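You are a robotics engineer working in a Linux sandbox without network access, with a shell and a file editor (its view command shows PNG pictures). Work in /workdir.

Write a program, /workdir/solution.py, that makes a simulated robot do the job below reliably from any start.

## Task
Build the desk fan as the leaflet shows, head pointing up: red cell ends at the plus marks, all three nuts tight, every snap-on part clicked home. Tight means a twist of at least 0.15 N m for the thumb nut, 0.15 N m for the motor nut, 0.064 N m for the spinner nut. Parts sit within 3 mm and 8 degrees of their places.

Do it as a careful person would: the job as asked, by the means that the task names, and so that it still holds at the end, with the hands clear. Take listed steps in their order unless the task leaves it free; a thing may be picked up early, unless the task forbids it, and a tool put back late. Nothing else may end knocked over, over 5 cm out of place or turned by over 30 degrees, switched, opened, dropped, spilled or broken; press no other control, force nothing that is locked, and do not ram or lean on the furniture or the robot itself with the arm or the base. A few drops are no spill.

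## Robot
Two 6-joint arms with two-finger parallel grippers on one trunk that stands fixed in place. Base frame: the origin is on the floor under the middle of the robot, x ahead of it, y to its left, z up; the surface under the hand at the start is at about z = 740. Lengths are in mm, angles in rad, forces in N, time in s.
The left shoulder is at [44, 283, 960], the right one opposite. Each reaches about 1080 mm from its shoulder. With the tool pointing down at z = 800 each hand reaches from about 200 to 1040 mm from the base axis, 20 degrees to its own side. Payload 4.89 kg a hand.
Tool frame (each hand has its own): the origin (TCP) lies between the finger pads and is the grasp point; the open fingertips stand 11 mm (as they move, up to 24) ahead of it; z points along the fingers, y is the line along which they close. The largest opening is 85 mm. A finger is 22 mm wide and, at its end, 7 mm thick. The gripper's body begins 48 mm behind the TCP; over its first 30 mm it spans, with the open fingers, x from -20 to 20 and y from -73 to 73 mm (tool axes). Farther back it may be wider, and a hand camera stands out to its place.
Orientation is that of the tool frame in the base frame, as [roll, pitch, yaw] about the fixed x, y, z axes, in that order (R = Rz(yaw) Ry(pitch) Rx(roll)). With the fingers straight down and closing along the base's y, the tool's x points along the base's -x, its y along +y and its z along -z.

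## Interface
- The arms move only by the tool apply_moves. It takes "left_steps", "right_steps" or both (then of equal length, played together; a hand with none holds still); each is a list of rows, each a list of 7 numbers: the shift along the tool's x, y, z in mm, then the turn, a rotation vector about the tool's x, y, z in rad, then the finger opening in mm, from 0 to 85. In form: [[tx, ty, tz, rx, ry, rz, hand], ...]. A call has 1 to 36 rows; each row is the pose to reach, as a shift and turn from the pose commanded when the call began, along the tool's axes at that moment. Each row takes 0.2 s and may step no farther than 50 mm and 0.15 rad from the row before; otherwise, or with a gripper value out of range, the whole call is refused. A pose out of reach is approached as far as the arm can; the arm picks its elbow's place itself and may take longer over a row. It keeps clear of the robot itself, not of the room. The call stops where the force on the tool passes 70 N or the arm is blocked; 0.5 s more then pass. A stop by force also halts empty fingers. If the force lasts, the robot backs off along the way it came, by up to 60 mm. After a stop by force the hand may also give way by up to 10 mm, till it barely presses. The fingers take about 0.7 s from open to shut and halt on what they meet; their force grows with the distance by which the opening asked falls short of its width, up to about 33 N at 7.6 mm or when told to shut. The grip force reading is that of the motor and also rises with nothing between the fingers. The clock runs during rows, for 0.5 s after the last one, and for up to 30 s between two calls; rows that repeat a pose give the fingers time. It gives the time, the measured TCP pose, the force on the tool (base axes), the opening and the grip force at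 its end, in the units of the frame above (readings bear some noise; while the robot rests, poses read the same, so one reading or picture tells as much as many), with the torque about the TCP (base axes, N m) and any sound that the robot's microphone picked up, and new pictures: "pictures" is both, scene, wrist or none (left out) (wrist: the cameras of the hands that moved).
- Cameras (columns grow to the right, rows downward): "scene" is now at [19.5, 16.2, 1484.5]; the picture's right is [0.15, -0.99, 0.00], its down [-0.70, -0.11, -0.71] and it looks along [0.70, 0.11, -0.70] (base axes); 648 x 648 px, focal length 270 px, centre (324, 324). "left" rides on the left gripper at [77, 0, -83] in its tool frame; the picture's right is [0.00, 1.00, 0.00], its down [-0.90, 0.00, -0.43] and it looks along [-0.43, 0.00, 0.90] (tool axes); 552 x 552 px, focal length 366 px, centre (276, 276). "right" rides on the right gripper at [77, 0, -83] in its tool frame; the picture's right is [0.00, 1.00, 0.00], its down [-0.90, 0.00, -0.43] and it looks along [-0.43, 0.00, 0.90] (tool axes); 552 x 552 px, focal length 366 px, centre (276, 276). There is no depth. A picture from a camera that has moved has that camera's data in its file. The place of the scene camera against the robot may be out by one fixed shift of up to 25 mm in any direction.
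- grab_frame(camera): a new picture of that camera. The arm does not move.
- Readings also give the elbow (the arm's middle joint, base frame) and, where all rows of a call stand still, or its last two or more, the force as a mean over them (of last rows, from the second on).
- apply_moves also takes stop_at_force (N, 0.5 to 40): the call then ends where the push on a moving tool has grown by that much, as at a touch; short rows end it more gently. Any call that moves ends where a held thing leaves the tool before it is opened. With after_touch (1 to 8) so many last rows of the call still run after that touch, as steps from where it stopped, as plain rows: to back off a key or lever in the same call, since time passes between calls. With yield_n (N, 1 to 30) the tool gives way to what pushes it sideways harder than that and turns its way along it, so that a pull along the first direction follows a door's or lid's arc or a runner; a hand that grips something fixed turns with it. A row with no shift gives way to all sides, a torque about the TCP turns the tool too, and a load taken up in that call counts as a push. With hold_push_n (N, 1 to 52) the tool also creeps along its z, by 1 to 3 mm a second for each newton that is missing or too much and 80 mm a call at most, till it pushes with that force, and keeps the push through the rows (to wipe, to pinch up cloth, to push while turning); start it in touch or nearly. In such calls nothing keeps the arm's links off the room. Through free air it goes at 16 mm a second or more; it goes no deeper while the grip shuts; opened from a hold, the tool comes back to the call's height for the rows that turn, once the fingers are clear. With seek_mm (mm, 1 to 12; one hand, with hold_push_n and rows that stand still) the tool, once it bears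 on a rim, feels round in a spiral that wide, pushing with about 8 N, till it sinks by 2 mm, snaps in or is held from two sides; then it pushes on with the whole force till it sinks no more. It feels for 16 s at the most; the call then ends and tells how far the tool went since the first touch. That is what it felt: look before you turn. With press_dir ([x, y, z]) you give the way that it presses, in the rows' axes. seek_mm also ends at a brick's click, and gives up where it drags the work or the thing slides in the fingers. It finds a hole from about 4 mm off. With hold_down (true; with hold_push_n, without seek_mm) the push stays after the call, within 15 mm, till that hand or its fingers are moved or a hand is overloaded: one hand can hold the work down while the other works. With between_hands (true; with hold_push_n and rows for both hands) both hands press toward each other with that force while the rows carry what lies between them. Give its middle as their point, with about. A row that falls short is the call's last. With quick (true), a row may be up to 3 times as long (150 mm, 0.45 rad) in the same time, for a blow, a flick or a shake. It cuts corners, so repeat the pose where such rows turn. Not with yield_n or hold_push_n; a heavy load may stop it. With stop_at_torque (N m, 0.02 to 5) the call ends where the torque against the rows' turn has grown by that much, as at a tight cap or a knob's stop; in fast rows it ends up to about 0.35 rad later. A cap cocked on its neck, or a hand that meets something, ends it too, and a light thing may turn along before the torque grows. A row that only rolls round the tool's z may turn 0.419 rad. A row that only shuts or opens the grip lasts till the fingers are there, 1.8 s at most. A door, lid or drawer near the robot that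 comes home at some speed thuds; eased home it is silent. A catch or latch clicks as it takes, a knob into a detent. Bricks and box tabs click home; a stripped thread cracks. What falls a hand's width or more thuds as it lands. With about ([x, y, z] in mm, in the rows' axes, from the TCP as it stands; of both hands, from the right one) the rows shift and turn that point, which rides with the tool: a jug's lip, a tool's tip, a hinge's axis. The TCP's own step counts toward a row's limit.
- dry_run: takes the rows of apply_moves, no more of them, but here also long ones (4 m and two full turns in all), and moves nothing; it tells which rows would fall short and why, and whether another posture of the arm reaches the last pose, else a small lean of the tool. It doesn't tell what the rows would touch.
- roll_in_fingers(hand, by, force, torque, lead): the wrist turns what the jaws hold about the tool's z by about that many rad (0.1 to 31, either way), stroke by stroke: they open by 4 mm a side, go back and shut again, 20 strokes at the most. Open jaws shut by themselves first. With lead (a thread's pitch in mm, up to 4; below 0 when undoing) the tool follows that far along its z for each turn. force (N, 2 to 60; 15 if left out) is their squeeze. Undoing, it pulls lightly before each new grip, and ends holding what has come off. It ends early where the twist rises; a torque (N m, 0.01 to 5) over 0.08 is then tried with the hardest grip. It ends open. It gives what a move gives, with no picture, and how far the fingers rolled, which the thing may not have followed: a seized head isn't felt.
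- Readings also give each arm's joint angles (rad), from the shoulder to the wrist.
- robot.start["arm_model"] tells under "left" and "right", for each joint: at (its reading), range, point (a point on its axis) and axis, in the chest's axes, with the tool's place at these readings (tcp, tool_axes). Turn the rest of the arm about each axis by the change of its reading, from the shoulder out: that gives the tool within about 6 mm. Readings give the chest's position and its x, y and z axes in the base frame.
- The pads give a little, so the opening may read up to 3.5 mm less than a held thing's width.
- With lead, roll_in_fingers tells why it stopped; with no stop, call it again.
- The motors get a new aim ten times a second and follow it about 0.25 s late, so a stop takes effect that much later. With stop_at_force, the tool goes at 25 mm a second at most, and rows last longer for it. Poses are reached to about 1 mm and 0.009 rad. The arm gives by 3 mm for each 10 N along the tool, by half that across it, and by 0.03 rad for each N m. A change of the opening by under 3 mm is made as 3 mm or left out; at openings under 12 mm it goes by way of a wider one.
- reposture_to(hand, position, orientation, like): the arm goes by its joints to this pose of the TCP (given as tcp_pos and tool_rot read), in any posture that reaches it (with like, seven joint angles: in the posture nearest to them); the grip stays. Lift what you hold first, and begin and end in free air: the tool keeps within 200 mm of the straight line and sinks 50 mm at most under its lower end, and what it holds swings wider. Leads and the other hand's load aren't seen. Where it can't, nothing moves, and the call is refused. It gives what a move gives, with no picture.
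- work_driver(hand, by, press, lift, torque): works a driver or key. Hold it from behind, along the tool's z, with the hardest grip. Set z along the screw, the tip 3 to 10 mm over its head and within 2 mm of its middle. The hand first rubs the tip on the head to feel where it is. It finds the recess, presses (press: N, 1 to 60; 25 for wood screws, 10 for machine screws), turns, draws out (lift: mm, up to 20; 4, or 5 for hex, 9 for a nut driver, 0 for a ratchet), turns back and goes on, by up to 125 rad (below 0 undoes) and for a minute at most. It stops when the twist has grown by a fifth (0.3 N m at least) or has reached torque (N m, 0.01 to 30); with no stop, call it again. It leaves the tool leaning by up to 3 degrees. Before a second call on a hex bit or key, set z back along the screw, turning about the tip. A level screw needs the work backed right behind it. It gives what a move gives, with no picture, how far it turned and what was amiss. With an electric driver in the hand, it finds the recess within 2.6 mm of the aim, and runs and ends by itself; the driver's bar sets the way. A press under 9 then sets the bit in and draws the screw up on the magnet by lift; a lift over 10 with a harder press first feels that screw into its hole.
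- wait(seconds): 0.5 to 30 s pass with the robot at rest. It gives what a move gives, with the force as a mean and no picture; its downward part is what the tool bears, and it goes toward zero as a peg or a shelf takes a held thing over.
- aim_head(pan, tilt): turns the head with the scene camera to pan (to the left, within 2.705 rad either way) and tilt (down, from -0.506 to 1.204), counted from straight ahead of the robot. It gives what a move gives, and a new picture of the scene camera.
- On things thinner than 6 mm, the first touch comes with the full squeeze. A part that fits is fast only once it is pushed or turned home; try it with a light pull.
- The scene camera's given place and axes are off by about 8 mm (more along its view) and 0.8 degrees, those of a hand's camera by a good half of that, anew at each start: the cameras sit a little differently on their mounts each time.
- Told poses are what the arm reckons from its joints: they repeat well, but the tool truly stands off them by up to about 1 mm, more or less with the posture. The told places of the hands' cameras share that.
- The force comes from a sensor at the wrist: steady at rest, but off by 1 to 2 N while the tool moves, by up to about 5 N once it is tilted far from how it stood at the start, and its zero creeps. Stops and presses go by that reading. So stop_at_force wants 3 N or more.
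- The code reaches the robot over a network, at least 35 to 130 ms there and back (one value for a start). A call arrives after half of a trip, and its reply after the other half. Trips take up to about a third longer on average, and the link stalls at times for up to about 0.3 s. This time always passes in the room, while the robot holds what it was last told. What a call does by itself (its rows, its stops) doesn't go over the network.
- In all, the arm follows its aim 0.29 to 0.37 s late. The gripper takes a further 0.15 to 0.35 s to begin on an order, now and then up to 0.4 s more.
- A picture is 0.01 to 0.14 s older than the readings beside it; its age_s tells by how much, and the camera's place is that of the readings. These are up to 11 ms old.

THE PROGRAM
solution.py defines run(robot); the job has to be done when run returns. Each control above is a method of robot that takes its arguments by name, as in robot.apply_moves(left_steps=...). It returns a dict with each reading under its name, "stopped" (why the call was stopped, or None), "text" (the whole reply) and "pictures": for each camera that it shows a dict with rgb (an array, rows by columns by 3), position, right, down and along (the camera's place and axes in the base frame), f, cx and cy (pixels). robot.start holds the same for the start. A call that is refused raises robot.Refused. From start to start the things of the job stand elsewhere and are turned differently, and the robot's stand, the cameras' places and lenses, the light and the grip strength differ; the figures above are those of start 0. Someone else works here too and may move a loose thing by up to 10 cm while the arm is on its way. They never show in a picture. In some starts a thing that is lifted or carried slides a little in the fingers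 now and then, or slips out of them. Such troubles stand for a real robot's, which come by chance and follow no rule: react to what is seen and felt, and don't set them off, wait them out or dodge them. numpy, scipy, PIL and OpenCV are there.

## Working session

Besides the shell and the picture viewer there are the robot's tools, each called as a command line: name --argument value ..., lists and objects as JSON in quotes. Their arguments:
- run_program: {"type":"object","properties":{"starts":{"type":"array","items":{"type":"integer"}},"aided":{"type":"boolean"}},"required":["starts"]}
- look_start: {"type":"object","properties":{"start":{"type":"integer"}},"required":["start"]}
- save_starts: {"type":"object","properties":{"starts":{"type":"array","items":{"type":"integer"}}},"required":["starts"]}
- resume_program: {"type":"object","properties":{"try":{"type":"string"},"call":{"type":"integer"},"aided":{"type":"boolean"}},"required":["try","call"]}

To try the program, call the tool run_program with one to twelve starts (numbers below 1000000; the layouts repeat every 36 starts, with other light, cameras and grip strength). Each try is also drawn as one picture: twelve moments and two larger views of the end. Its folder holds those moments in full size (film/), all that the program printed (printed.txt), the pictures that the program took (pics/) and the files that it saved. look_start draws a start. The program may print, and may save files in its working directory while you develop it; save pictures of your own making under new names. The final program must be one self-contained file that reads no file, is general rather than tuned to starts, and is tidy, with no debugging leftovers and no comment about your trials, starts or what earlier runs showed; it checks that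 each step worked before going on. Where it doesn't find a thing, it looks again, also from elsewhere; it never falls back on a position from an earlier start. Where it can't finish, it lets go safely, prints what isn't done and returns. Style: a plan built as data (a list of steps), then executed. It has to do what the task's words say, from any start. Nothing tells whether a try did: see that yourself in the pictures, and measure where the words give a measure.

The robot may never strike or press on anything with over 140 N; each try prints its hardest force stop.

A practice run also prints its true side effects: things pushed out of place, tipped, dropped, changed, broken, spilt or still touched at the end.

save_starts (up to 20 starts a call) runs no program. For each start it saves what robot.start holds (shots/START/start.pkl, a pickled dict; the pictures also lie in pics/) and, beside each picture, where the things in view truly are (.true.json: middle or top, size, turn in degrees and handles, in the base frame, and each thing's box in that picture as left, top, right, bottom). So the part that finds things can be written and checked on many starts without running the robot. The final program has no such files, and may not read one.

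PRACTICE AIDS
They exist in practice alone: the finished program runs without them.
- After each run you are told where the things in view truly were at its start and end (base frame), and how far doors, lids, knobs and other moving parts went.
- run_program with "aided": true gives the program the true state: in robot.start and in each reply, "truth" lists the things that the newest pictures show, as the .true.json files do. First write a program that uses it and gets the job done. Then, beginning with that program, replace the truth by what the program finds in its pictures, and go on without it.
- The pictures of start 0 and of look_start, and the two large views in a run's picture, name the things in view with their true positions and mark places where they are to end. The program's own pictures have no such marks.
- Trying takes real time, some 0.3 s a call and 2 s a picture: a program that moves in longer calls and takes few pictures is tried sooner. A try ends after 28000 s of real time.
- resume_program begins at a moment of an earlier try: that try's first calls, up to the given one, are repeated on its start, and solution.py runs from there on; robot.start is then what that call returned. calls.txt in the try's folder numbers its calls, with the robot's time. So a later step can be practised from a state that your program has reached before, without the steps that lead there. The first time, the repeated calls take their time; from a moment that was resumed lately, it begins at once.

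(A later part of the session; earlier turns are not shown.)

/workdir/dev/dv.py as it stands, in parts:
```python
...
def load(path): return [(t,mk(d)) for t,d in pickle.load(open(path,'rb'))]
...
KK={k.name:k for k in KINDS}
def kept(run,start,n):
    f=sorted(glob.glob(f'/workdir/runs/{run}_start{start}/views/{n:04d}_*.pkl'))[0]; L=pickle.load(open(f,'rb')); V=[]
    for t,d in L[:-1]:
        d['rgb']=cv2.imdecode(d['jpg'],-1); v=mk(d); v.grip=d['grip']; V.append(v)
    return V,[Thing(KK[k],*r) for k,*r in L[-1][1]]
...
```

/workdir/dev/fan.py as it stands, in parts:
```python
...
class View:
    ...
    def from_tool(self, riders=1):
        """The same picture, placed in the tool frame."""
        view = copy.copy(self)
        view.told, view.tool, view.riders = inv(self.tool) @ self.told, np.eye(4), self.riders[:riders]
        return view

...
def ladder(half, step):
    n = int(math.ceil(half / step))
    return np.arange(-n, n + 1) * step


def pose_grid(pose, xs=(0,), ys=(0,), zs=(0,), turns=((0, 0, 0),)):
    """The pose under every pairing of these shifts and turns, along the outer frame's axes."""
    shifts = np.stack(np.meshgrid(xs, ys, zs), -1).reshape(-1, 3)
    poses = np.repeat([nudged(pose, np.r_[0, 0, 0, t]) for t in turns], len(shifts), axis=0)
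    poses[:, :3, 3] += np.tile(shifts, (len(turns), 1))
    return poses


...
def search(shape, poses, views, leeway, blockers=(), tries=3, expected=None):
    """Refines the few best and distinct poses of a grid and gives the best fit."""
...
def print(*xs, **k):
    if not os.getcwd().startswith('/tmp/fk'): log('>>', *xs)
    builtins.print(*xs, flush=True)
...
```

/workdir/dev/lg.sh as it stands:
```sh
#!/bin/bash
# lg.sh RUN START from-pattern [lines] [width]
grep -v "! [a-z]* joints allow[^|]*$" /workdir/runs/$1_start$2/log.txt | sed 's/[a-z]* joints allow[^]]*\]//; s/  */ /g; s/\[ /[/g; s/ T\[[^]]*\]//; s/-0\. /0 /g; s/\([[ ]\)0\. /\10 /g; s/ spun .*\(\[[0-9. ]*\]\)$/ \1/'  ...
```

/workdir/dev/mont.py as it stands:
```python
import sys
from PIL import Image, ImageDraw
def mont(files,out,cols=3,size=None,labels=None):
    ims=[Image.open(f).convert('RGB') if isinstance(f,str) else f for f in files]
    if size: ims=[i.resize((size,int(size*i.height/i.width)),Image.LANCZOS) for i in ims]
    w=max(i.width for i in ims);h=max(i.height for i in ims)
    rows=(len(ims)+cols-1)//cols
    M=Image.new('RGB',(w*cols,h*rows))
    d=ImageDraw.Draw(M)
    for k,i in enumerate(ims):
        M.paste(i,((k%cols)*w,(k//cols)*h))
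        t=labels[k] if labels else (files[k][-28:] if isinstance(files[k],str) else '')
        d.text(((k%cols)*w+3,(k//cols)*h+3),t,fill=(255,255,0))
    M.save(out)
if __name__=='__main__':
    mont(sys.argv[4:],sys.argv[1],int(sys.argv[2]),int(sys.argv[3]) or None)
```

```bash
cd /workdir && sed -n 560,600p runs/013_start1/calls.txt | tr '\n' ';'; echo; sed -n 426,434p runs/013_start8/calls.txt | tr '\n' ';'; echo; sed -n 243,262p runs/013_start1/log.txt | cut -c1-200; sed -n 175,190p runs/013_start8/log.txt | cut -c1-200; grep -h " load " runs/013_start{1,8}/log.txt | sed 's/  */ /g' | cut -c1-150 | awk '{print}' | head -100 | cut -c1-130 | grep -c .
```

```text
560 1173.6 s apply_moves;561 1174.8 s apply_moves;562 1176.3 s apply_moves;563 1178.0 s apply_moves;564 1178.1 s grab_frame;565 1181.0 s apply_moves;566 1182.6 s wait;567 1184.1 s apply_moves;568 1187.3 s apply_moves;569 1187.4 s grab_frame;570 1191.0 s apply_moves;571 1191.1 s grab_frame;572 1194.8 s apply_moves;573 1194.8 s grab_frame;574 1198.3 s apply_moves;575 1198.4 s grab_frame;576 1203.5 s apply_moves;577 1203.5 s grab_frame;578 1206.0 s apply_moves;579 1209.0 s apply_moves;580 1209.1 s grab_frame;581 1212.7 s apply_moves;582 1212.8 s grab_frame;583 1216.5 s apply_moves;584 1216.6 s grab_frame;585 1220.5 s apply_moves;586 1220.6 s grab_frame;587 1225.6 s apply_moves;588 1225.7 s grab_frame;589 1227.9 s apply_moves;590 1230.8 s apply_moves;591 1232.8 s apply_moves;592 1233.9 s apply_moves;593 1235.4 s apply_moves;594 1237.2 s apply_moves;595 1237.3 s grab_frame;596 1241.1 s apply_moves;597 1242.6 s apply_moves;598 1244.1 s apply_moves;599 1253.8 s apply_moves;600 1263.2 s apply_moves;
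426 885.3 s apply_moves;427 886.4 s apply_moves;428 888.1 s apply_moves;429 889.7 s apply_moves;430 889.8 s grab_frame;431 891.3 s apply_moves;432 892.9 s wait;433 894.3 s apply_moves;434 897.1 s apply_moves;
>> motor: the motor slipped out of the fingers.
== motor @567 t=1184 cpu=75 mem=280 02:29
  [573] fan base(638.2,189.3,740.5 y-84.2 t0.0) [-0.04  0.06  0.  ] r[0. 0. 0.] s0.81/1282 spun [-0.04  0.06  0.  ] r[0. 0. 0.] s0.81/1281 [1.64 1.62]
  [573] steady motor guard [-0.02 -0.    0.  ] r[0. 0. 0.] s0.83/865
  [573] take right motor(643.5,13.8,740.0 y0.0 t0.0) cost 5.0 taking 1.0 lean 0 w 24
  [577] stock motor nut(721.8,-20.4,739.8 y0.0 t0.0) [-0.37 -0.12  0.14] r[0. 0. 0.] s0.84/231 0.82
  [577] stock motor(643.5,13.8,740.0 y0.0 t0.0) [ 0.  -0.8  0. ] r[ 0.   0.  -3.6] s0.00/198 0.00
  [577] missing []
>> motor: the motor is no longer where it was.
== motor @578 t=1206 cpu=78 mem=280 02:29
  [584] fan base(638.2,189.4,740.5 y-84.2 t0.0) [ 0.05 -0.17  0.08] r[ 0.  0. -0.] s0.83/1280 spun [ 0.05 -0.18  0.1 ] r[ 0.  0. -0.] s0.83/1280 [1.62 1.64]
  [584] steady motor guard [ 0.01 -0.    0.04] r[ 0.  0. -0.] s0.86/869
  [584] take right motor(645.4,-80.2,740.1 y74.9 t0.2) cost 5.0 taking 1.0 lean 0 w 24
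  [588] stock motor(645.4,-80.2,740.1 y74.9 t0.2) [-0.25 -0.1   0.44] r[ 0. -0.  0.] s0.80/197 0.72
  [593] gripped 23.90 off [0.22 0.   0.69] open 0.96 F[ 0.2 -0.4  0.6] T[0.06 0.04 0.01]
  [595] load motor [-0.03  0.06  0.07] r[ 0.1  0.2 -0. ] s0.76/70 | wide [-0.06  0.05  0.2 ] r[ 0.1  0.3 -0. ] s0.79/70 w 23.90
>> motor: the motor slipped out of the fingers.
== motor @598 t=1244 cpu=80 mem=280 02:30
>> motor: no hand can take the motor.
== motor @599 t=1254 cpu=88 mem=280 02:30
>> first pivot cap: the pivot cap slipped out of the fingers.
== first pivot cap @433 t=894 cpu=61 mem=278 02:22
  [439] fan base(735.5,123.7,740.0 y-84.4 t0.0) [-0.01  0.13 -0.11] r[-0.  -0.   0.1] s0.88/1116 spun [-0.01  0.13 -0.14] r[-0.  -0.   0.1] s0.87/1116 [1.8  1.77]
  [439] steady yoke [-0.04 -0.01  0.02] r[-0. -0.  0.] s0.89/189
  [439] take right pivot cap(814.8,-131.2,740.0 y0.0 t0.0) cost 3.9 taking 0.9 lean 0 w 41.2
  [443] stock domed guard(948.3,-209.3,739.7 y-164.6 t0.0) [ 0.03  0.25 -0.23] r[-0.  -0.  -0.2] s0.97/214 0.75
  [443] stock pivot cap(814.8,-131.2,740.0 y0.0 t0.0) [ 0.77  2.56 -0.57] r[  0.  -0. -15.] s0.85/148 0.85
  [443] stock spinner nut(776.2,-197.1,739.7 y0.0 t0.0) [-0.31  0.1  -0.19] r[-0.  0. -0.] s0.79/143 0.79
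  [448] gripped 41.20 off [-0.16 -0.   -0.31] open 0.95 F[-0.5  0.2  0.6] T[-0.04 -0.09  0.04]
  [450] load pivot cap [-0.17 -0.03  0.54] r[-0.   0.2  0.2] s0.63/43 | wide [ 6.06  0.   -4.95] r[-0.  11.6  0.2] s0.98/42 w 41.20
>> The pivot cap has slid in the fingers.
  [453] load pivot cap [ 0.39 -0.    0.17] r[ 0.1  0.6 -1.3] s0.69/42 | wide [-0.44  0.    1.09] r[ 0.  -2.1 -0.3] s0.84/42 w 41.20
  [453] seat base(735.5,123.8,739.9 y-84.3 t0.0) [-0.03 -0.02 -0.08] r[-0.  -0.  -0.1] s0.79/224
  [455] touch [ 0.59 -0.29 11.38] F[-0.7  0.8 -0.1] T[-0.11 -0.12 -0.01]
  [456] pushed [ 0.69 -0.19 11.28] F[-1.2 -1.6  5.8] T[-0.14 -0.01  0.05]
>> The pivot cap does not go in yet.
80
```

```bash
cd /workdir && cat > dev/t6.py <<'E'
# all load views of a run: narrow fits for fresh/at-fan views, in tool frame
from dv import *
import re
run=sys.argv[1]
for s in sys.argv[2:]:
    fs=sorted(glob.glob(f'/workdir/runs/{run}_start{s}/views/*_load_*.pkl')); last=None; out=[]
    for f in fs:
        n=int(f.split('/')[-1][:4]); name=f.split('load_')[1][:-4].replace('_',' '); k=KK[name]
        V,_=kept(run,s,n); v=V[0]
        if last is None or last[0]!=name or n-last[1]>6: g0=v.grip; out.append('\n'+f'{s} {n} {name[:8]:8}')
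        last=name,n
        own=[v.from_tool()]
        poses=pose_grid(g0,[0],[0],ladder(8,.5))
        fit=search(k.shape,poses,own,[0.01,0.3,3,0.001,0.001,0.001],tries=2,expected=g0)
        out.append(f' z{(fit.pose-g0)[2,3]:5.1f} s{fit.share:.2f}|')
    print(''.join(out))
E
cd dev && python t6.py 013 1 8
```

```text
1 72 ballast  z  0.1 s0.91| z  0.4 s0.79|
1 96 cell     z -0.2 s0.70| z  0.3 s0.75|
1 120 cell     z -0.9 s0.75| z  2.2 s0.67|
1 144 speed bo z  1.0 s0.88| z  1.8 s0.87|
1 171 deck     z  0.4 s0.65| z  0.3 s0.61|
1 199 speed kn z  0.1 s0.93| z -0.2 s0.91|
1 210 speed kn z -0.3 s0.89|
1 234 yoke     z -1.2 s0.97| z -0.8 s0.98|
1 265 thumb nu z -0.3 s0.59| z -1.3 s0.66|
1 405 motor gu z -0.1 s0.62| z -0.1 s0.66|
1 463 pivot ca z  0.2 s0.70| z  0.4 s0.68|
1 473 pivot ca z -0.1 s0.89|
1 480 pivot ca z  0.2 s0.87|
1 487 pivot ca z  2.2 s0.92|
1 510 pivot ca z -0.5 s0.88| z -0.3 s0.87|
1 564 motor    z -0.1 s0.63|
1 595 motor    z -0.1 s0.75|

8 72 ballast  z  0.1 s0.83| z  0.2 s0.61|
8 123 cell     z -0.3 s0.55| z  1.8 s0.65|
8 147 cell     z -0.9 s0.56| z -0.6 s0.66|
8 171 speed bo z  0.2 s0.80| z -0.9 s0.66|
8 198 deck     z -0.3 s0.61| z  0.4 s0.63|
8 226 speed kn z  0.3 s0.68| z -0.2 s0.57|
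8 253 yoke     z -1.2 s0.68| z -1.9 s0.62|
8 278 thumb nu z  0.2 s0.45| z -0.3 s0.57|
8 399 motor gu z -0.0 s0.64| z  0.2 s0.57|
8 430 pivot ca z -0.4 s0.61|
8 450 pivot ca z  0.3 s0.62| z  1.2 s0.64|
8 460 pivot ca z  1.2 s0.65|
8 467 pivot ca z  1.4 s0.69|
8 474 pivot ca z -0.1 s0.86|
8 481 pivot ca z  0.2 s0.82|
8 488 pivot ca z  0.3 s0.82|
8 495 pivot ca z -0.4 s0.81|
8 515 pivot ca z  0.5 s0.66| z  2.2 s0.61|
8 525 pivot ca z -0.3 s0.69|
8 532 pivot ca z -1.4 s0.66|
8 539 pivot ca z -0.3 s0.83|
8 546 pivot ca z  0.3 s0.84|
8 553 pivot ca z  0.3 s0.78|
8 560 pivot ca z  1.0 s0.80| z  1.5 s0.80|
8 583 pivot ca z -0.9 s0.65| z -0.9 s0.71|
8 593 pivot ca z -0.0 s0.64|
8 600 pivot ca z  0.6 s0.88|
8 607 pivot ca z  0.3 s0.81|
8 614 pivot ca z -0.3 s0.79|
8 621 pivot ca z -0.3 s0.85|
8 628 pivot ca z -1.4 s0.64|
8 648 pivot ca z -0.1 s0.61| z  0.8 s0.63|
8 658 pivot ca z  0.2 s0.89|
8 665 pivot ca z  0.2 s0.84|
8 672 pivot ca z -0.1 s0.85|
8 679 pivot ca z  0.4 s0.84|
8 686 pivot ca z -0.2 s0.85|
8 693 pivot ca z -1.0 s0.68|
```

```bash
cd /workdir && grep "^==" runs/013_start5/log.txt | cut -c1-70; dev/lg.sh 013 5 "== thumb nut" 24 170
```

```text
== parts found @0 t=0 cpu=1 mem=88 02:03
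== right camera trued up @34 t=45 cpu=21 mem=279 02:05
== left camera trued up @44 t=81 cpu=23 mem=279 02:05
== ballast @55 t=105 cpu=25 mem=279 02:06
== first cell @85 t=169 cpu=30 mem=279 02:07
== second cell @109 t=222 cpu=33 mem=279 02:08
== speed board @133 t=272 cpu=35 mem=279 02:09
== deck @160 t=329 cpu=37 mem=279 02:10
== speed knob @189 t=392 cpu=39 mem=279 02:11
== far parts fetched @216 t=446 cpu=42 mem=279 02:12
== yoke @216 t=446 cpu=48 mem=279 02:12
== thumb nut @240 t=503 cpu=50 mem=279 02:13
== motor guard @362 t=761 cpu=52 mem=279 02:19
== first pivot cap @386 t=813 cpu=55 mem=279 02:20
== second pivot cap @425 t=887 cpu=58 mem=279 02:22
== pivot caps pushed home @456 t=953 cpu=61 mem=279 02:23
== motor @486 t=1026 cpu=65 mem=279 02:25
== motor nut @510 t=1076 cpu=68 mem=279 02:26
== rotor @557 t=1184 cpu=71 mem=279 02:30
== spinner nut @589 t=1256 cpu=76 mem=279 02:31
== domed guard @949 t=1815 cpu=79 mem=279 02:53
== first push pin @980 t=1879 cpu=84 mem=279 02:55
== second push pin @1011 t=1947 cpu=90 mem=279 02:56
== push pins pushed home @1035 t=1997 cpu=94 mem=279 02:57
== hub plug @1065 t=2071 cpu=98 mem=279 03:00
== thumb nut @240 t=503 cpu=50 mem=279 02:13
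 [240] take left thumb nut(583.2,94.0,739.9 y0.0 t0.0) cost 2.6 taking 0.9 lean 0 w 29.6
 [249] gripped 29.60 off [-0.38 0 -0.83] open 0.95 F[-0.3 0.2 0.1]
 [251] load thumb nut [-0.11 -0.15 0.3 ] r[0 0.5 0 ] s0.48/74 | wide [-2.93 -0.1 3.85] r[0 0.1 0 ] s0.63/76 w 29.60
 [254] load thumb nut [-0.04 -0.05 0.56] r[0 0.5 0 ] s0.61/75 | wide [-1.94 -0.06 3.32] r[0 1. -0.] s0.69/75 w 29.60
 [254] seat base(748.0,133.8,739.8 y-87.5 t0.0) [-0.13 0.47 0.03] r[0 0 0.] s0.77/322
 [256] touch [0.11 -0.18 13.05] F[-0.4 0 -0.9]
 [257] pushed [-0.39 -0.48 7.25] F[-0.8 0.3 4.3]
 [258] stroke 0 -2.64 [-0.39 -0.48 6.85] F[-1.2 0.9 6.4]
 [264] stroke 1 -2.65 [0.41 0.02 3.05] F[-1.5 0.3 5.2]
 [270] stroke 2 -2.65 [0.11 -0.18 -0.85] F[-0.6 -0.1 3.4]
 [276] stroke 3 -2.64 [0.41 -0.28 -3.35] F[-1.4 0.6 5.6]
 [282] stroke 4 -2.65 [-0.19 -0.28 -3.55] F[-1.3 0.5 4.3]
 [288] stroke 5 -2.65 [0.21 -0.38 -3.45] F[-0.5 1.2 4.2]
 [294] stroke 6 -2.65 [0.01 -0.38 -3.65] F[-0.9 0.3 3.9]
 [300] ! stopped in row 33 (left hand): the torque grew by the amount asked; the commanded pose is now the measured one
 [300] stroke 7 -2.07 [0.31 -0.28 -3.15] F[0.1 0.1 0 ]
 [354] twists [0.04, 0.03, 0.02, 0.04, 0.04, 0.05, 0.06, 0.07, 0.08, 0.08, 0.08, 0.1, 0.11, 0.13, 0.11, 0.13, 0.19, 0.18, 0.22, 0.21, 0.22, 0.21, 0.17, 0.18] zero 0.01 F[
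 [362] fan base(747.9,134.3,739.9 y-87.5 t0.0) [0.23 0.52 -0.07] r[0 0 -0.7] s0.46/1566 [0.83 1.19]
 [362] check thumb nut (-0.3,0.0,0.1 y5.0 t3.1) 0.69 312 0.64 was (1.8,-0.0,-1.6 y5.0 t0.5)
== motor guard @362 t=761 cpu=52 mem=279 02:19
 [362] take left motor guard(682.4,-61.3,739.4 y93.2 t0.0) cost 2.2 taking 0.9 lean 0 w 39.6
 [371] gripped 38.70 off [0.01 0 0.06] open 0.95 F[-0.7 0.4 0 ]
 [373] load motor guard [-0.2 -0.25 0.2 ] r[-0.2 0.2 0.2] s0.63/120 | wide [-0.19 -0.24 0.2 ] r[-0.2 0.2 -0.3] s0.76/119 w 38.70
```

```bash
cd /workdir && dev/lg.sh 013 5 "== motor nut" 14 170; dev/lg.sh 013 5 "== spinner nut" 48 150 | grep -v "twists" | cut -c1-120
```

```text
== motor nut @510 t=1076 cpu=68 mem=279 02:26
 [510] take right motor nut(869.1,-32.3,739.7 y0.0 t0.0) cost 4.9 taking 1.9 lean 0 w 49
 [519] gripped 48.80 off [-0.05 0 -0.14] open 1.88 F[0.4 0 0.6]
 [521] load motor nut [-0.43 -0.08 0.34] r[0 -0.5 0 ] s0.68/99 | wide [-0.86 -0.13 0.73] r[0 -0.9 0 ] s0.72/100 w 48.80
 [524] load motor nut [-0.13 -0.47 0 ] r[-0.1 0.2 0 ] s0.64/101 | wide [-0.13 -0.47 -0.02] r[-0.1 0.3 0 ] s0.65/101 w 48.80
 [524] seat base(749.1,134.5,740.2 y-89.8 t0.0) [-0.07 0.02 -0.11] r[0 0 -0.] s0.74/233
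 [526] touch [0.07 0.55 4.08] F[0.1 1.1 1.2]
 [527] stroke 0 -2.65 [-0.63 0.25 2.88] F[-3.8 -0.4 6.5]
 [533] stroke 1 -2.65 [0.17 0.55 -1.02] F[-1.1 0.3 5.7]
 [539] ! stopped in row 32 (right hand): the torque grew by the amount asked; the commanded pose is now the measured one
 [539] stroke 2 -1.80 [-0.13 0.75 -3.52] F[0.2 0.8 0.6]
 [549] twists [0.21, 0.32] zero -0.01 F[-1.5 -1.3 12.7]
 [557] fan base(749.0,134.5,740.0 y-89.8 t0.0) [0.71 0.3 0.02] r[0 0 0.1] s0.44/1534 [0.6 1.24]
 [557] check motor nut (0.2,-0.0,-0.3 y7.4 t0.4) 0.73 330 0.73 was (1.6,0.6,-0.3 y7.4 t0.7)
== spinner nut @589 t=1256 cpu=76 mem=279 02:31
 [589] take left spinner nut(614.4,-239.4,739.9 y-0.0 t0.0) cost 3.1 taking 0.9 lean 0 w 25.4
 [598] gripped 25.90 off [0.28 0 0.91] open 0.95 F[0.3 0.1 0.4]
 [600] load spinner nut [-0.67 -0.31 -0.13] r[0 -0.3 0 ] s0.69/47 | wide [-1.24 -0.26 0.45] r[0 -1.5 0 ] s0.71/47 w 25.9
 [603] load spinner nut [0.09 0.21 0.1 ] r[0 -0.2 0 ] s0.55/48 | wide [-1.48 0.18 1.7 ] r[0 -3. -0.] s0.62/47 w 25.90
 [603] seat base(749.1,134.3,740.0 y-83.5 t0.0) [0.08 -0.04 0.09] r[0 0 0.] s0.85/379
 [605] touch [0.25 0.36 6.98] F[-0.3 0.4 0.7]
 [606] stroke 0 -2.65 [0.45 0.16 6.58] F[-1.4 0.2 4.1]
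 [612] stroke 1 -2.64 [0.55 -0.14 3.68] F[-0.7 1.4 2.8]
 [618] stroke 2 -2.65 [0.05 0.06 0.68] F[-1.1 1.1 4.6]
 [624] stroke 3 -2.64 [0.25 -0.04 -3.12] F[-2. 1.1 6.3]
 [630] ! stopped in row 13 (left hand): the torque grew by the amount asked; the commanded pose is now the measured one
 [630] stroke 4 0.92 [0.55 0.46 -3.52] F[-0.6 1.6 0.3]
 [685] ! stopped in row 16 (left hand): the torque grew by the amount asked; the commanded pose is now the measured one
 [685] stroke 5 -2.31 [0.05 0.16 -0.62] F[0 -0.1 0 ]
 [740] stroke 6 -2.65 [0.95 -0.14 -1.02] F[1.2 0.4 5.5]
 [746] ! stopped in row 9 (left hand): the torque grew by the amount asked; the commanded pose is now the measured one
 [746] stroke 7 1.50 [0.65 0.16 -2.52] F[0.2 0.6 0.8]
 [801] stroke 8 -2.65 [0.25 0.06 -0.82] F[-0.1 1.1 4.8]
 [807] ! stopped in row 4 (left hand): the torque grew by the amount asked; the commanded pose is now the measured one
 [807] stroke 9 2.24 [0.65 0.26 -2.42] F[0.1 1.1 0.4]
 [862] stroke 10 -2.65 [0.65 0.06 -1.32] F[-1. 0.2 4.7]
 [868] ! stopped in row 3 (left hand): the torque grew by the amount asked; the commanded pose is now the measured one
 [868] stroke 11 2.54 [0.85 0.06 -2.22] F[-0.2 0.8 0.8]
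 [923] ! stopped in row 6 (left hand): the torque grew by the amount asked; the commanded pose is now the measured one
 [923] stroke 12 -0.89 [1.25 -0.24 -1.22] F[0.2 0.7 0.9]
 [949] fan base(749.2,134.3,740.1 y-83.5 t0.0) [1.68 -0.72 0 ] r[0 0. -0.4] s0.74/1581 [1.55 1.52]
 [949] check spinner nut (0.3,-0.3,0.9 y-7.3 t0.9) 0.77 219 0.77 was (0.4,-2.8,-0.6 y-7.3 t1.0)
== domed guard @949 t=1815 cpu=79 mem=279 02:53
 [956] fan base(750.9,133.5,740.1 y-83.8 t0.0) [0.8 0.01 -0.06] r[0 0 0.1] s0.72/1648 [1.45 1.44]
 [956] take right domed guard(767.3,-294.0,739.7 y-72.7 t0.1) cost 3.2 taking 1.8 lean 10 w 36.8
 [965] gripped 35.50 off [0.37 0 0.02] open 0.96 F[0.4 2. 1.2]
 [967] load domed guard [-0.17 -0.58 -0.12] r[0.1 -0.2 0.3] s0.78/206 | wide [-0.17 -0.58 -0.12] r[0.1 -0.2 0.3] s0.78/2
 [970] load domed guard [-0.12 0.3 -0.19] r[-0.1 -0.1 0 ] s0.73/206 | wide [-0.13 0.3 -0.2 ] r[-0.1 -0.1 0 ] s0.74/206 w
 [970] seat base(751.7,133.6,740.0 y-83.7 t0.0) [0.31 0.19 0.05] r[0 0. -0.2] s0.60/134
 [972] touch [0.5 -0.02 -0.1 ] F[1. 1.6 0.7]
 [980] fan base(752.0,133.7,740.0 y-84.0 t0.0) [0.13 0.23 -0.09] r[0 0 -0.] s0.63/1254 [1.2 1.2]
 [980] check domed guard (-0.1,0.6,-0.3 y0.1 t0.2) 0.76 813 0.66 was (0.1,0.6,-0.1 y0.0 t0.1)
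== first push pin @980 t=1879 cpu=84 mem=279 02:55
 [987] fan base(752.1,134.0,740.0 y-84.0 t0.0) [-0.56 0.03 -0.02] r[0 0 -0.2] s0.74/1221 [1.41 1.42]
 [987] take left push pin(712.8,489.4,739.1 y-0.0 t0.0) cost 6.1 taking 1.4 lean 0 w 13
 [996] gripped 12.80 off [-0.21 0 -0.5 ] open 0.95 F[0.3 0.2 0.5]
```

```bash
cd /workdir && for s in 0 4 5; do echo "--- $s"; awk '/== spinner nut/{f=1} /== domed/{f=0} f' runs/013_start$s/log.txt | grep -E "twists|stroke|heard|check|>>" | sed 's/  */ /g; s/0\.0/./g; s/, / /g' | cut -c1-150 | tail -12; done; for s in 0 1 2 4 5 6 7 8; do awk '/== thumb nut/{f=1} /== motor guard/{f=0} f' runs/013_start$s/log.txt | grep -E "twists" | sed 's/  */ /g; s/0\.0/./g; s/, / /g' | cut -c1-170; done
```

```text
--- 0
 [836] stroke 0 -2.66 [ 1.35 -0.53 6.34] F[3.2 0.9 2.7] T[-0.37 -0.17 .2]
 [842] stroke 1 -2.65 [ 2.05 -0.83 5.54] F[-1.4 1.2 5.4] T[-0.18 -.5 .1]
 [848] stroke 2 -2.65 [ 2.05 -0.83 5.24] F[-1.3 1.2 6.2] T[-0.17 -.1 .2]
 [854] stroke 3 -2.65 [ 1.95 -0.83 2.84] F[-1. 1.3 6.4] T[-0.16 -.2 -.1]
 [860] stroke 4 -2.65 [ 2.05 -0.73 0.34] F[-1. 1.2 5.1] T[-0.11 .4 .1]
 [866] stroke 5 2.25 [ 1.55 -1.13 -1.56] F[0.1 0.2 0.9] T[-.7 .3 -.3]
 [920] twists [. . . .1 .1 . -.1 .3 . . -.1 . .2 .1 -.2 .1 -.1 -.1 .3 .1 .3 .2 . -.1] zero -.1 F[-2.5 0.8 10.3] T[-.3 0.13 -.2]
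 [921] stroke 6 -2.65 [ 2.45 -1.43 -0.46] F[-0.3 0.9 4.8] T[-.5 0.12 -.1]
 [927] stroke 7 -2.65 [ 1.65 -1.53 -2.66] F[-0.2 0.2 3.4] T[-.1 .7 -.2]
 [933] stroke 8 -2.12 [ 1.85 -1.83 -0.46] F[-0.1 0.5 0.7] T[-.5 -.4 -0.1 ]
 [947] twists [.8 .7 0.11 0.12] zero -.2 F[-2.7 1.5 12. ] T[-.3 .9 0.1 ]
 [955] check spinner nut (-.,-0.9,0.7 y2.4 t1.0) 0.80 219 0.80 was (1.1,-2.9,-. y2.4 t0.5)
--- 4
 [1104] twists [-.1 .2 .4 .4 .3 .1 .3 .2 .3 .2 .1 .3 .2 .3 .3 .2 .2 .3 .4 .3 .4 .4 .2 .1] zero .0 F[-1. 1. 10.7] T[-0.16 -.9 .1]
 [1105] stroke 10 -2.65 [ 2.72 -1.77 -0.46] F[-2. 0. 4.1] T[ .5 -.3 .2]
 [1111] stroke 11 2.48 [ 2.72 -1.37 -2.06] F[-0.8 -0.1 0.4] T[-.2 -0.17 .2]
 [1165] twists [.2 .2 .1 .2 .2 .3 .3 .3 .3 . .4 . -.1 .2 .2 .1 . .2 . .1 .1 .1 .1 .6] zero .1 F[-2.5 -0.2 10.8] T[ .8 -.8 .7]
 [1166] stroke 12 -2.65 [ 3.32 -1.77 -0.56] F[-1.4 -1.2 4.4] T[ 0.29 -.7 .3]
 [1172] stroke 13 -.3 [ 3.22 -1.97 -2.86] F[-0.4 -0.5 0.1] T[ .1 -0.14 -.1]
 [1226] twists [. .1 .1 . .2 . .5 .1 .3 .3 . .3 .2 .2 .3 .1 .1 .1 .1 .3 .1 .3 .3 .3] zero .2 F[-2.6 0.6 10.5] T[ .9 -0.15 .5]
>> spinner nut: the spinner nut does not get tight.
 [1234] check spinner nut (-.,0.1,0.9 y6.6 t2.0) 0.73 218 0.73 was (4.0,-3.5,-0.2 y6.6 t1.1)
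 [1240] stroke 0 -1.10 [0.3 0.3 0.82] F[-0.5 -1. 0.4] T[ 0.13 -0.16 -.1]
 [1266] twists [.4 .4 .6 .7 .8 .8 .4 .7 0.11 0.25] zero .3 F[-2.7 0.5 10.8] T[ .4 -.8 0.28]
 [1274] check spinner nut (-.,0.1,1.0 y2.3 t2.1) 0.73 219 0.73 was (0.9,-0.3,0.1 y2.3 t0.9)
--- 5
 [740] stroke 6 -2.65 [ 0.95 -0.14 -1.02] F[1.2 0.4 5.5] T[-.1 .5 .1]
 [746] stroke 7 1.50 [ 0.65 0.16 -2.52] F[0.2 0.6 0.8] T[-.3 0. -.2]
 [800] twists [-.3 -.2 -.3 -.2 -.1 . .1 . .2 -.1 -.2 . -.1 . . -.1 -.3 -.1 .1 . .1 -.1 .1 .1] zero .1 F[-1.4 1.1 11.5] T[.3 .5 .2]
 [801] stroke 8 -2.65 [ 0.25 .6 -0.82] F[-0.1 1.1 4.8] T[.5 .6 0. ]
 [807] stroke 9 2.24 [ 0.65 0.26 -2.42] F[0.1 1.1 0.4] T[ .2 .4 -.3]
 [861] twists [.1 .5 .3 .1 .2 .1 .3 .6 .3 .1 .2 .3 .3 .1 .3 .3 .1 .3 .2 .2 .4 .3 .2 .2] zero -.1 F[ 1. -1.5 11.7] T[.2 0. .1]
 [862] stroke 10 -2.65 [ 0.65 .6 -1.32] F[-1. 0.2 4.7] T[0. .3 0. ]
 [868] stroke 11 2.54 [ 0.85 .6 -2.22] F[-0.2 0.8 0.8] T[-.3 0. -.2]
 [922] twists [.2 .1 .2 -.2 .2 .2 .3 .3 .1 .1 .2 .3 . .2 .2 .2 .5 .1 .4 .3 .4 .2 .1 .2] zero -.1 F[-1.7 0.7 11.7] T[0. .4 .1]
 [923] stroke 12 -0.89 [ 1.25 -0.24 -1.22] F[0.2 0.7 0.9] T[-0.1 0.1 -.9]
 [941] twists [.6 0.11 0.1 0.1 .9 0.42] zero .0 F[-2.2 0.6 11.8] T[.4 0.12 0.42]
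 [949] check spinner nut (0.3,-0.3,0.9 y-7.3 t0.9) 0.77 219 0.77 was (0.4,-2.8,-0.6 y-7.3 t1.0)
 [463] twists [.5 .2 .6 .6 .6 .5 .6 .7 .9 .9 .7 .8 0.1 0.11 0.11 0.12 0.16 0.14 0.18 0.19 0.2 0.21 0.27] zero -.2 F[-1.5 -0.1 8.8] T[ .8 -0.2 0.25]
 [367] twists [.4 .5 .4 .6 .7 .8 .8 .9 .9 0.1 0.12 0.11 0.13 0.12 0.12 0.16 0.19 0.16 0.16 0.15 0.13 0.15 .9 0.13] zero -.1 F[1.6 1.8 6.5] T[.9 0.14 0.12]
 [386] twists [0.1 .9 0.16 0.18 0.24 0.25] zero .0 F[-1.3 -1.1 9.2] T[-.6 .9 0.25]
 [464] twists [.6 .6 .7 .8 .7 .7 0.1 .8 .9 0.11 0.12 0.13 0.14 0.17 0.18 0.18 0.23 0.17 0.22 0.21 0.19 0.2 0.17 0.16] zero -.4 F[1.3 0.6 7.6] T[.3 0.1 0.12]
 [355] twists [.2 .4 .4 .7 .6 .7 .7 .7 .8 .9 0.1 .9 0.12 0.13 0.16 0.16 0.21 0.22 0.23 0.24 0.24 0.26] zero .1 F[-0.5 0.7 8.2] T[ .5 -.5 0.27]
 [354] twists [.4 .3 .2 .4 .4 .5 .6 .7 .8 .8 .8 0.1 0.11 0.13 0.11 0.13 0.19 0.18 0.22 0.21 0.22 0.21 0.17 0.18] zero .1 F[-1.3 0.5 7.5] T[-.9 .1 0.19]
 [378] twists [.3 .3 .5 .4 .4 .5 .6 .6 .7 -.1 0.13 .9 0.11 0.1 0.12 0.13 0.14 0.18 0.21 0.2 0.23 0.27] zero -.3 F[0.9 0.1 9.6] T[-.2 0.16 0.24]
 [364] twists [.3 .4 .4 .5 .6 .8 .7 .8 .6 .9 .8 .9 0.11 .8 0.13 0.13 0.14 0.17 0.16 0.16 0.19 0.24 0.24 0.3] zero -.2 F[-0.7 -0.6 8.7] T[-.4 -.6 0.28]
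 [380] twists [.2 .2 .3 .5 .7 .5 .4 .3 .4 .5 .4 .7 .7 .8 0.1 .9 0.13 0.12 0.12 0.14 0.18 0.24 0.23 0.27] zero .0 F[-1.1 1.7 9.8] T[-0.11 -.7 0.27]
```

```bash
cd /workdir && cat runs/013_start5/printed.txt | tail -20 | cut -c1-250; python - <<'E'
import pickle,glob
st=pickle.load(open(sorted(glob.glob('/workdir/runs/013_start5/states/*.pkl'))[-1],'rb'))
for t in st['truth'][:16]: print(t)
E
```

```text
The pivot cap has slid in the fingers.
The pivot cap does not go in yet.
The pivot cap does not go in yet.
The push pin has slid in the fingers.
The fan is built.
{'name': 'round fan base', 'centre': [751.0, 135.0, 772.0], 'size': [140.0, 140.0, 65.0], 'yaw': -83.0, 'tilt': 0, 'foot_top_z': [740.0, 805.0]}
{'name': 'steel ballast', 'centre': [793.0, 140.0, 756.0], 'size': [32.0, 32.0, 20.0], 'yaw': -3.0, 'tilt': 0, 'foot_top_z': [746.0, 766.0]}
{'name': 'long cell', 'centre': [756.0, 98.0, 755.0], 'size': [65.0, 18.0, 18.0], 'yaw': 7.0, 'tilt': 0, 'foot_top_z': [746.0, 764.0]}
{'name': 'long cell', 'centre': [747.0, 173.0, 755.0], 'size': [65.0, 18.0, 18.0], 'yaw': 7.0, 'tilt': 18, 'foot_top_z': [744.0, 767.0]}
{'name': 'fan yoke', 'centre': [752.0, 135.0, 823.0], 'size': [188.0, 40.0, 82.0], 'yaw': -85.0, 'tilt': 0, 'foot_top_z': [782.0, 864.0]}
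{'name': 'motor guard', 'centre': [752.0, 135.0, 845.0], 'size': [186.0, 182.0, 58.0], 'yaw': -85.0, 'tilt': 0, 'foot_top_z': [816.0, 874.0]}
{'name': 'large motor', 'centre': [752.0, 136.0, 853.0], 'size': [32.0, 24.0, 68.0], 'yaw': 95.0, 'tilt': 0, 'foot_top_z': [819.0, 887.0]}
{'name': 'large rotor', 'centre': [754.0, 134.0, 864.0], 'size': [130.0, 128.0, 22.0], 'yaw': -121.0, 'tilt': 1, 'foot_top_z': [851.0, 876.0]}
{'name': 'domed guard', 'centre': [752.0, 135.0, 889.0], 'size': [149.0, 182.0, 38.0], 'yaw': -85.0, 'tilt': 0, 'foot_top_z': [870.0, 908.0]}
{'name': 'speed board', 'centre': [709.0, 130.0, 768.0], 'size': [40.0, 24.0, 31.0], 'yaw': -83.0, 'tilt': 0, 'foot_top_z': [752.0, 783.0]}
{'name': 'base deck', 'centre': [751.0, 135.0, 776.0], 'size': [138.0, 138.0, 20.0], 'yaw': -84.0, 'tilt': 0, 'foot_top_z': [766.0, 787.0]}
{'name': 'speed knob', 'centre': [709.0, 130.0, 781.0], 'size': [24.0, 24.0, 14.0], 'yaw': -84.0, 'tilt': 0, 'foot_top_z': [774.0, 788.0]}
{'name': 'thumb nut', 'centre': [751.0, 135.0, 798.0], 'size': [29.0, 29.0, 16.0], 'yaw': -92.0, 'tilt': 0, 'foot_top_z': [790.0, 806.0]}
{'name': 'pivot cap', 'centre': [743.0, 221.0, 864.0], 'size': [16.0, 41.0, 17.0], 'yaw': 96.0, 'tilt': 0, 'foot_top_z': [856.0, 873.0]}
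{'name': 'pivot cap', 'centre': [760.0, 50.0, 864.0], 'size': [16.0, 41.0, 17.0], 'yaw': -84.0, 'tilt': 0, 'foot_top_z': [856.0, 873.0]}
{'name': 'motor nut', 'centre': [752.0, 135.0, 843.0], 'size': [48.0, 48.0, 17.0], 'yaw': 175.0, 'tilt': 0, 'foot_top_z': [834.0, 851.0]}
```

```bash
cd /workdir && python - <<'E'
import pickle,glob
for s in (0,4,5):
    for f in sorted(glob.glob(f'/workdir/runs/013_start{s}/states/*.pkl')):
        st=pickle.load(open(f,'rb'))
        if st['step'] in('rotor','spinner nut','domed guard','first push pin'):
            print(s,st['n'],st['step'],[(t['name'][-9:],t['yaw'],t['tilt'],t['foot_top_z']) for t in st['truth'] if t['name'] in('large rotor','spinner nut','large motor','round fan base')])
E
for s in 0 4; do awk '/== motor nut/{f=1} /== rotor/{f=0} f' runs/013_start$s/log.txt | grep -E "twists|stroke|heard|>>" | sed 's/  */ /g; s/0\.0/./g; s/, / /g' | cut -c1-150; done; grep -n -i "spinner\|snut" runs/010_start3/printed.txt | head -5;  tail -60 runs/010_start3/printed.txt | cut -c1-140 | head -50
```

```text
0 794 rotor [(' fan base', -89.0, 0, [740.0, 805.0]), ('rge motor', -90.0, 0, [819.0, 887.0]), ('rge rotor', -25.0, 0, [740.0, 762.0]), ('inner nut', 82.0, 0, [740.0, 757.0])]
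0 819 spinner nut [(' fan base', -89.0, 0, [740.0, 805.0]), ('rge motor', -90.0, 0, [819.0, 887.0]), ('rge rotor', -89.0, 0, [852.0, 875.0]), ('inner nut', 82.0, 0, [740.0, 757.0])]
0 955 domed guard [(' fan base', -89.0, 0, [740.0, 805.0]), ('rge motor', -90.0, 0, [819.0, 887.0]), ('rge rotor', -89.0, 1, [851.0, 876.0]), ('inner nut', 72.0, 0, [876.0, 892.0])]
0 986 first push pin [(' fan base', -89.0, 0, [740.0, 805.0]), ('rge motor', -90.0, 0, [819.0, 887.0]), ('rge rotor', -89.0, 1, [851.0, 876.0]), ('inner nut', 72.0, 0, [876.0, 892.0])]
4 675 rotor [(' fan base', -92.0, 0, [740.0, 805.0]), ('rge motor', -93.0, 0, [819.0, 887.0]), ('rge rotor', 106.0, 0, [740.0, 762.0])]
4 692 rotor [(' fan base', -92.0, 0, [740.0, 805.0]), ('rge motor', -93.0, 0, [819.0, 887.0]), ('rge rotor', 105.0, 0, [740.0, 762.0])]
4 703 rotor [(' fan base', -92.0, 0, [740.0, 805.0]), ('rge motor', -93.0, 0, [819.0, 887.0]), ('rge rotor', 105.0, 0, [740.0, 762.0])]
4 734 spinner nut [(' fan base', -92.0, 0, [740.0, 805.0]), ('rge motor', -93.0, 0, [819.0, 887.0]), ('rge rotor', 88.0, 0, [852.0, 875.0])]
4 1228 spinner nut [(' fan base', -92.0, 0, [740.0, 805.0]), ('rge motor', -93.0, 0, [819.0, 887.0]), ('rge rotor', 87.0, 1, [851.0, 876.0])]
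4 1274 domed guard [(' fan base', -92.0, 0, [740.0, 805.0]), ('rge motor', -93.0, 0, [819.0, 887.0]), ('rge rotor', 87.0, 1, [851.0, 876.0])]
4 1305 first push pin [(' fan base', -92.0, 0, [740.0, 805.0]), ('rge motor', -93.0, 0, [819.0, 887.0]), ('rge rotor', 87.0, 1, [851.0, 876.0])]
4 1349 first push pin [(' fan base', -92.0, 0, [740.0, 805.0]), ('rge motor', -93.0, 0, [819.0, 887.0]), ('rge rotor', 87.0, 1, [851.0, 876.0])]
4 1368 first push pin [(' fan base', -92.0, 0, [740.0, 805.0]), ('rge motor', -93.0, 0, [819.0, 887.0]), ('rge rotor', 87.0, 1, [851.0, 876.0])]
4 1387 first push pin [(' fan base', -92.0, 0, [740.0, 805.0]), ('rge motor', -93.0, 0, [819.0, 887.0]), ('rge rotor', 87.0, 1, [851.0, 876.0])]
5 557 rotor [(' fan base', -83.0, 0, [740.0, 805.0]), ('rge motor', 96.0, 0, [819.0, 887.0]), ('rge rotor', -91.0, 0, [740.0, 762.0])]
5 589 spinner nut [(' fan base', -83.0, 0, [740.0, 805.0]), ('rge motor', 96.0, 0, [819.0, 887.0]), ('rge rotor', -120.0, 0, [852.0, 875.0])]
5 949 domed guard [(' fan base', -83.0, 0, [740.0, 805.0]), ('rge motor', 96.0, 0, [819.0, 887.0]), ('rge rotor', -121.0, 1, [851.0, 876.0])]
5 980 first push pin [(' fan base', -83.0, 0, [740.0, 805.0]), ('rge motor', 96.0, 0, [819.0, 887.0]), ('rge rotor', -121.0, 1, [851.0, 876.0])]
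 [764] stroke 0 -2.65 [.3 .3 3.65] F[2.8 0.2 3.9] T[-0.19 -.5 .1]
 [770] stroke 1 -2.65 [-0.57 0.23 0.55] F[0.3 0.9 4.4] T[-0.2 .2 .1]
 [776] stroke 2 -1.91 [-0.47 0.23 -1.15] F[-0.8 1.9 1.9] T[-0.24 -.6 -0.28]
 [786] twists [0.18 0.33] zero -.1 F[-3.6 1.7 13.8] T[-0.17 .8 0.32]
 [643] stroke 0 -2.65 [1.09 0.32 3.2 ] F[2. 1.6 5.5] T[0.12 .7 .5]
 [649] stroke 1 -2.65 [ 0.29 -0.48 -1.1 ] F[-0.6 -1.5 4.1] T[0.13 0.12 .3]
 [655] stroke 2 -2.01 [ 1.09 -0.98 -3.7 ] F[ 0.7 -0.8 0.7] T[ 0.16 0.1 -0.17]
 [667] twists [0.17 0.22 0.25] zero .0 F[-2.1 -0.1 11.6] T[0.17 .9 0.25]
140:  find snut (655.67,-330.62,739.97) yaw -101.6 tilt 0.00 share 0.82 73 moved [ 0.17  0.38 -0.03]
149:=== state snut_on at call 831
190:=== state snut at call 892
   [852] apply_moves stopped in row 2 (right hand): the torque grew by the amount asked; the commanded pose is now the measured one
  stroke total 23.8 t 1198.3 [852] p [725.5  21.6 897.5] F [-0.6 -0.7  1.8] T [ 0.05  0.02 -0.04] w 25.6 32.5
  regripped [856] p [725.7  21.6 898.1] F [-2.  -0.6 12.1] T [-0.05  0.02  0.  ] w 25.6 31.9
    roll 1.403 Tz 0.07 z 898.1 [-1.9 -1.3 12. ]
    roll 1.304 Tz 0.08 z 898.1 [-2.5 -0.5 12.2]
    roll 1.202 Tz 0.07 z 898.0 [-2.1 -1.1 11.7]
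    roll 1.105 Tz 0.07 z 898.0 [-1.8 -0.7 11.9]
    roll 1.003 Tz 0.08 z 898.0 [-2.2 -1.1 12. ]
    roll 0.902 Tz 0.07 z 898.0 [-1.9 -1.4 12.3]
    roll 0.804 Tz 0.04 z 898.0 [-1.9 -1.1 12.1]
    roll 0.702 Tz 0.07 z 898.0 [-2.4 -0.2 11.6]
    roll 0.604 Tz 0.05 z 898.0 [-1.5 -0.3 12.1]
    roll 0.501 Tz 0.08 z 897.9 [-2.7 -0.9 12.3]
    roll 0.4 Tz 0.06 z 897.9 [-1.7 -0.9  9.9]
    roll 0.298 Tz 0.07 z 897.9 [-1.9 -0.6 12.5]
    roll 0.205 Tz 0.07 z 897.9 [ 0.1  0.  11.2]
    roll 0.103 Tz 0.06 z 897.9 [ 0.4  1.5 12. ]
    roll -0.002 Tz 0.06 z 897.9 [-0.2 -0.2 12. ]
    roll -0.101 Tz 0.07 z 897.9 [ 0.3  0.2 11.6]
    roll -0.2 Tz 0.06 z 897.8 [ 0.5 -0.1 12.1]
    roll -0.298 Tz 0.06 z 897.8 [ 0.4  0.2 11.9]
    roll -0.398 Tz 0.08 z 897.8 [ 0.7  0.1 11.3]
    roll -0.496 Tz 0.07 z 897.8 [-0.3  0.3 12.1]
    roll -0.597 Tz 0.07 z 897.8 [-0.3 -0.2 13.9]
    roll -0.697 Tz 0.06 z 897.9 [ 0.6  0.1 12.2]
    roll -0.798 Tz 0.08 z 897.8 [ 0.   0.6 12. ]
    roll -0.901 Tz 0.09 z 897.8 [ 0.4 -0.3 12.3]
    roll -0.997 Tz 0.08 z 897.7 [-1.1  0.1 12. ]
    roll -1.095 Tz 0.09 z 897.8 [ 0.   0.2 11.6]
    roll -1.198 Tz 0.08 z 897.7 [-0.9  0.3 11.6]
    roll -1.297 Tz 0.07 z 897.7 [-1.2  0.3 11.8]
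    roll -1.399 Tz 0.1 z 897.7 [-0.9  0.4 11.9]
    roll -1.499 Tz 0.1 z 897.6 [-1.2  0.9 11.6]
  check rotor in mguard: (-0.19,1.79,37.70) yaw 0.6 tilt 0.87 0.24 307
   truth large rotor [724.0, 23.0, 864.0] 61.0 1 [851.0, 876.0]
=== state snut at call 892
  find mguard (726.74,21.92,815.17) yaw -100.4 tilt 0.23 share 0.76 431 moved [ 0.94  0.05 -0.37]
  find dguard (853.50,-405.25,739.95) yaw -101.3 tilt 0.03 share 0.92 259 moved [ 0.    0.35 -0.05]
  gripped [915] p [ 854.4 -404.7  793.1] F [-0.3  0.5  0.3] T [-0.07 -0.04  0.02] w 35.6 31.4
  lifted [916] p [ 853.1 -404.9  853. ] F [-0.4  0.2 -0.3] T [-0.03 -0.07  0.03] w 35.6 32.1
  in hand [0.01 0.78 0.03] [ 0.73 -2.69  0.22] share 0.79 201 spread [0.04 0.04 0.06]
   [931] apply_moves stopped in row 16 (right hand): the force on the tool changed by as much as was asked; the commanded pose now lies on t
  down hit=True [931] off [-0.32  0.13  0.64] F [-0.2  0.3  1. ] T [-0.04 -0.05  0.03] w 35.6
  press 5 [932] off [-0.32  0.13  0.54] F [-0.3 -0.1  4.6] T [-0.05  0.02  0.03] w 35.6
  press 10 [933] off [-0.32  0.23  0.54] F [-1.   0.   8.8] T [-0.14  0.05  0.03] w 35.6
  press 15 [934] off [-0.02  0.33  0.44] F [-1.7 -0.7 13.9] T [-0.15  0.09  0.06] w 35.6
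  press 20 [935] off [-0.02  0.43  0.34] F [-0.6 -1.  18.6] T [-0.06 -0.05  0.04] w 35.6
  press 26 [936] off [-0.12  0.43 -0.56] F [-1.5 -1.8 26.2] T [-0.07  0.05  0.05] w 35.6
  press 2 [937] off [-0.62  0.73 -0.36] F [ 0.  -0.4  0.9] T [ 0.11 -0.05  0.03] w 35.6
  check dguard in mguard: (-0.16,-0.75,54.63) yaw 0.0 tilt 0.22 0.76 473
```

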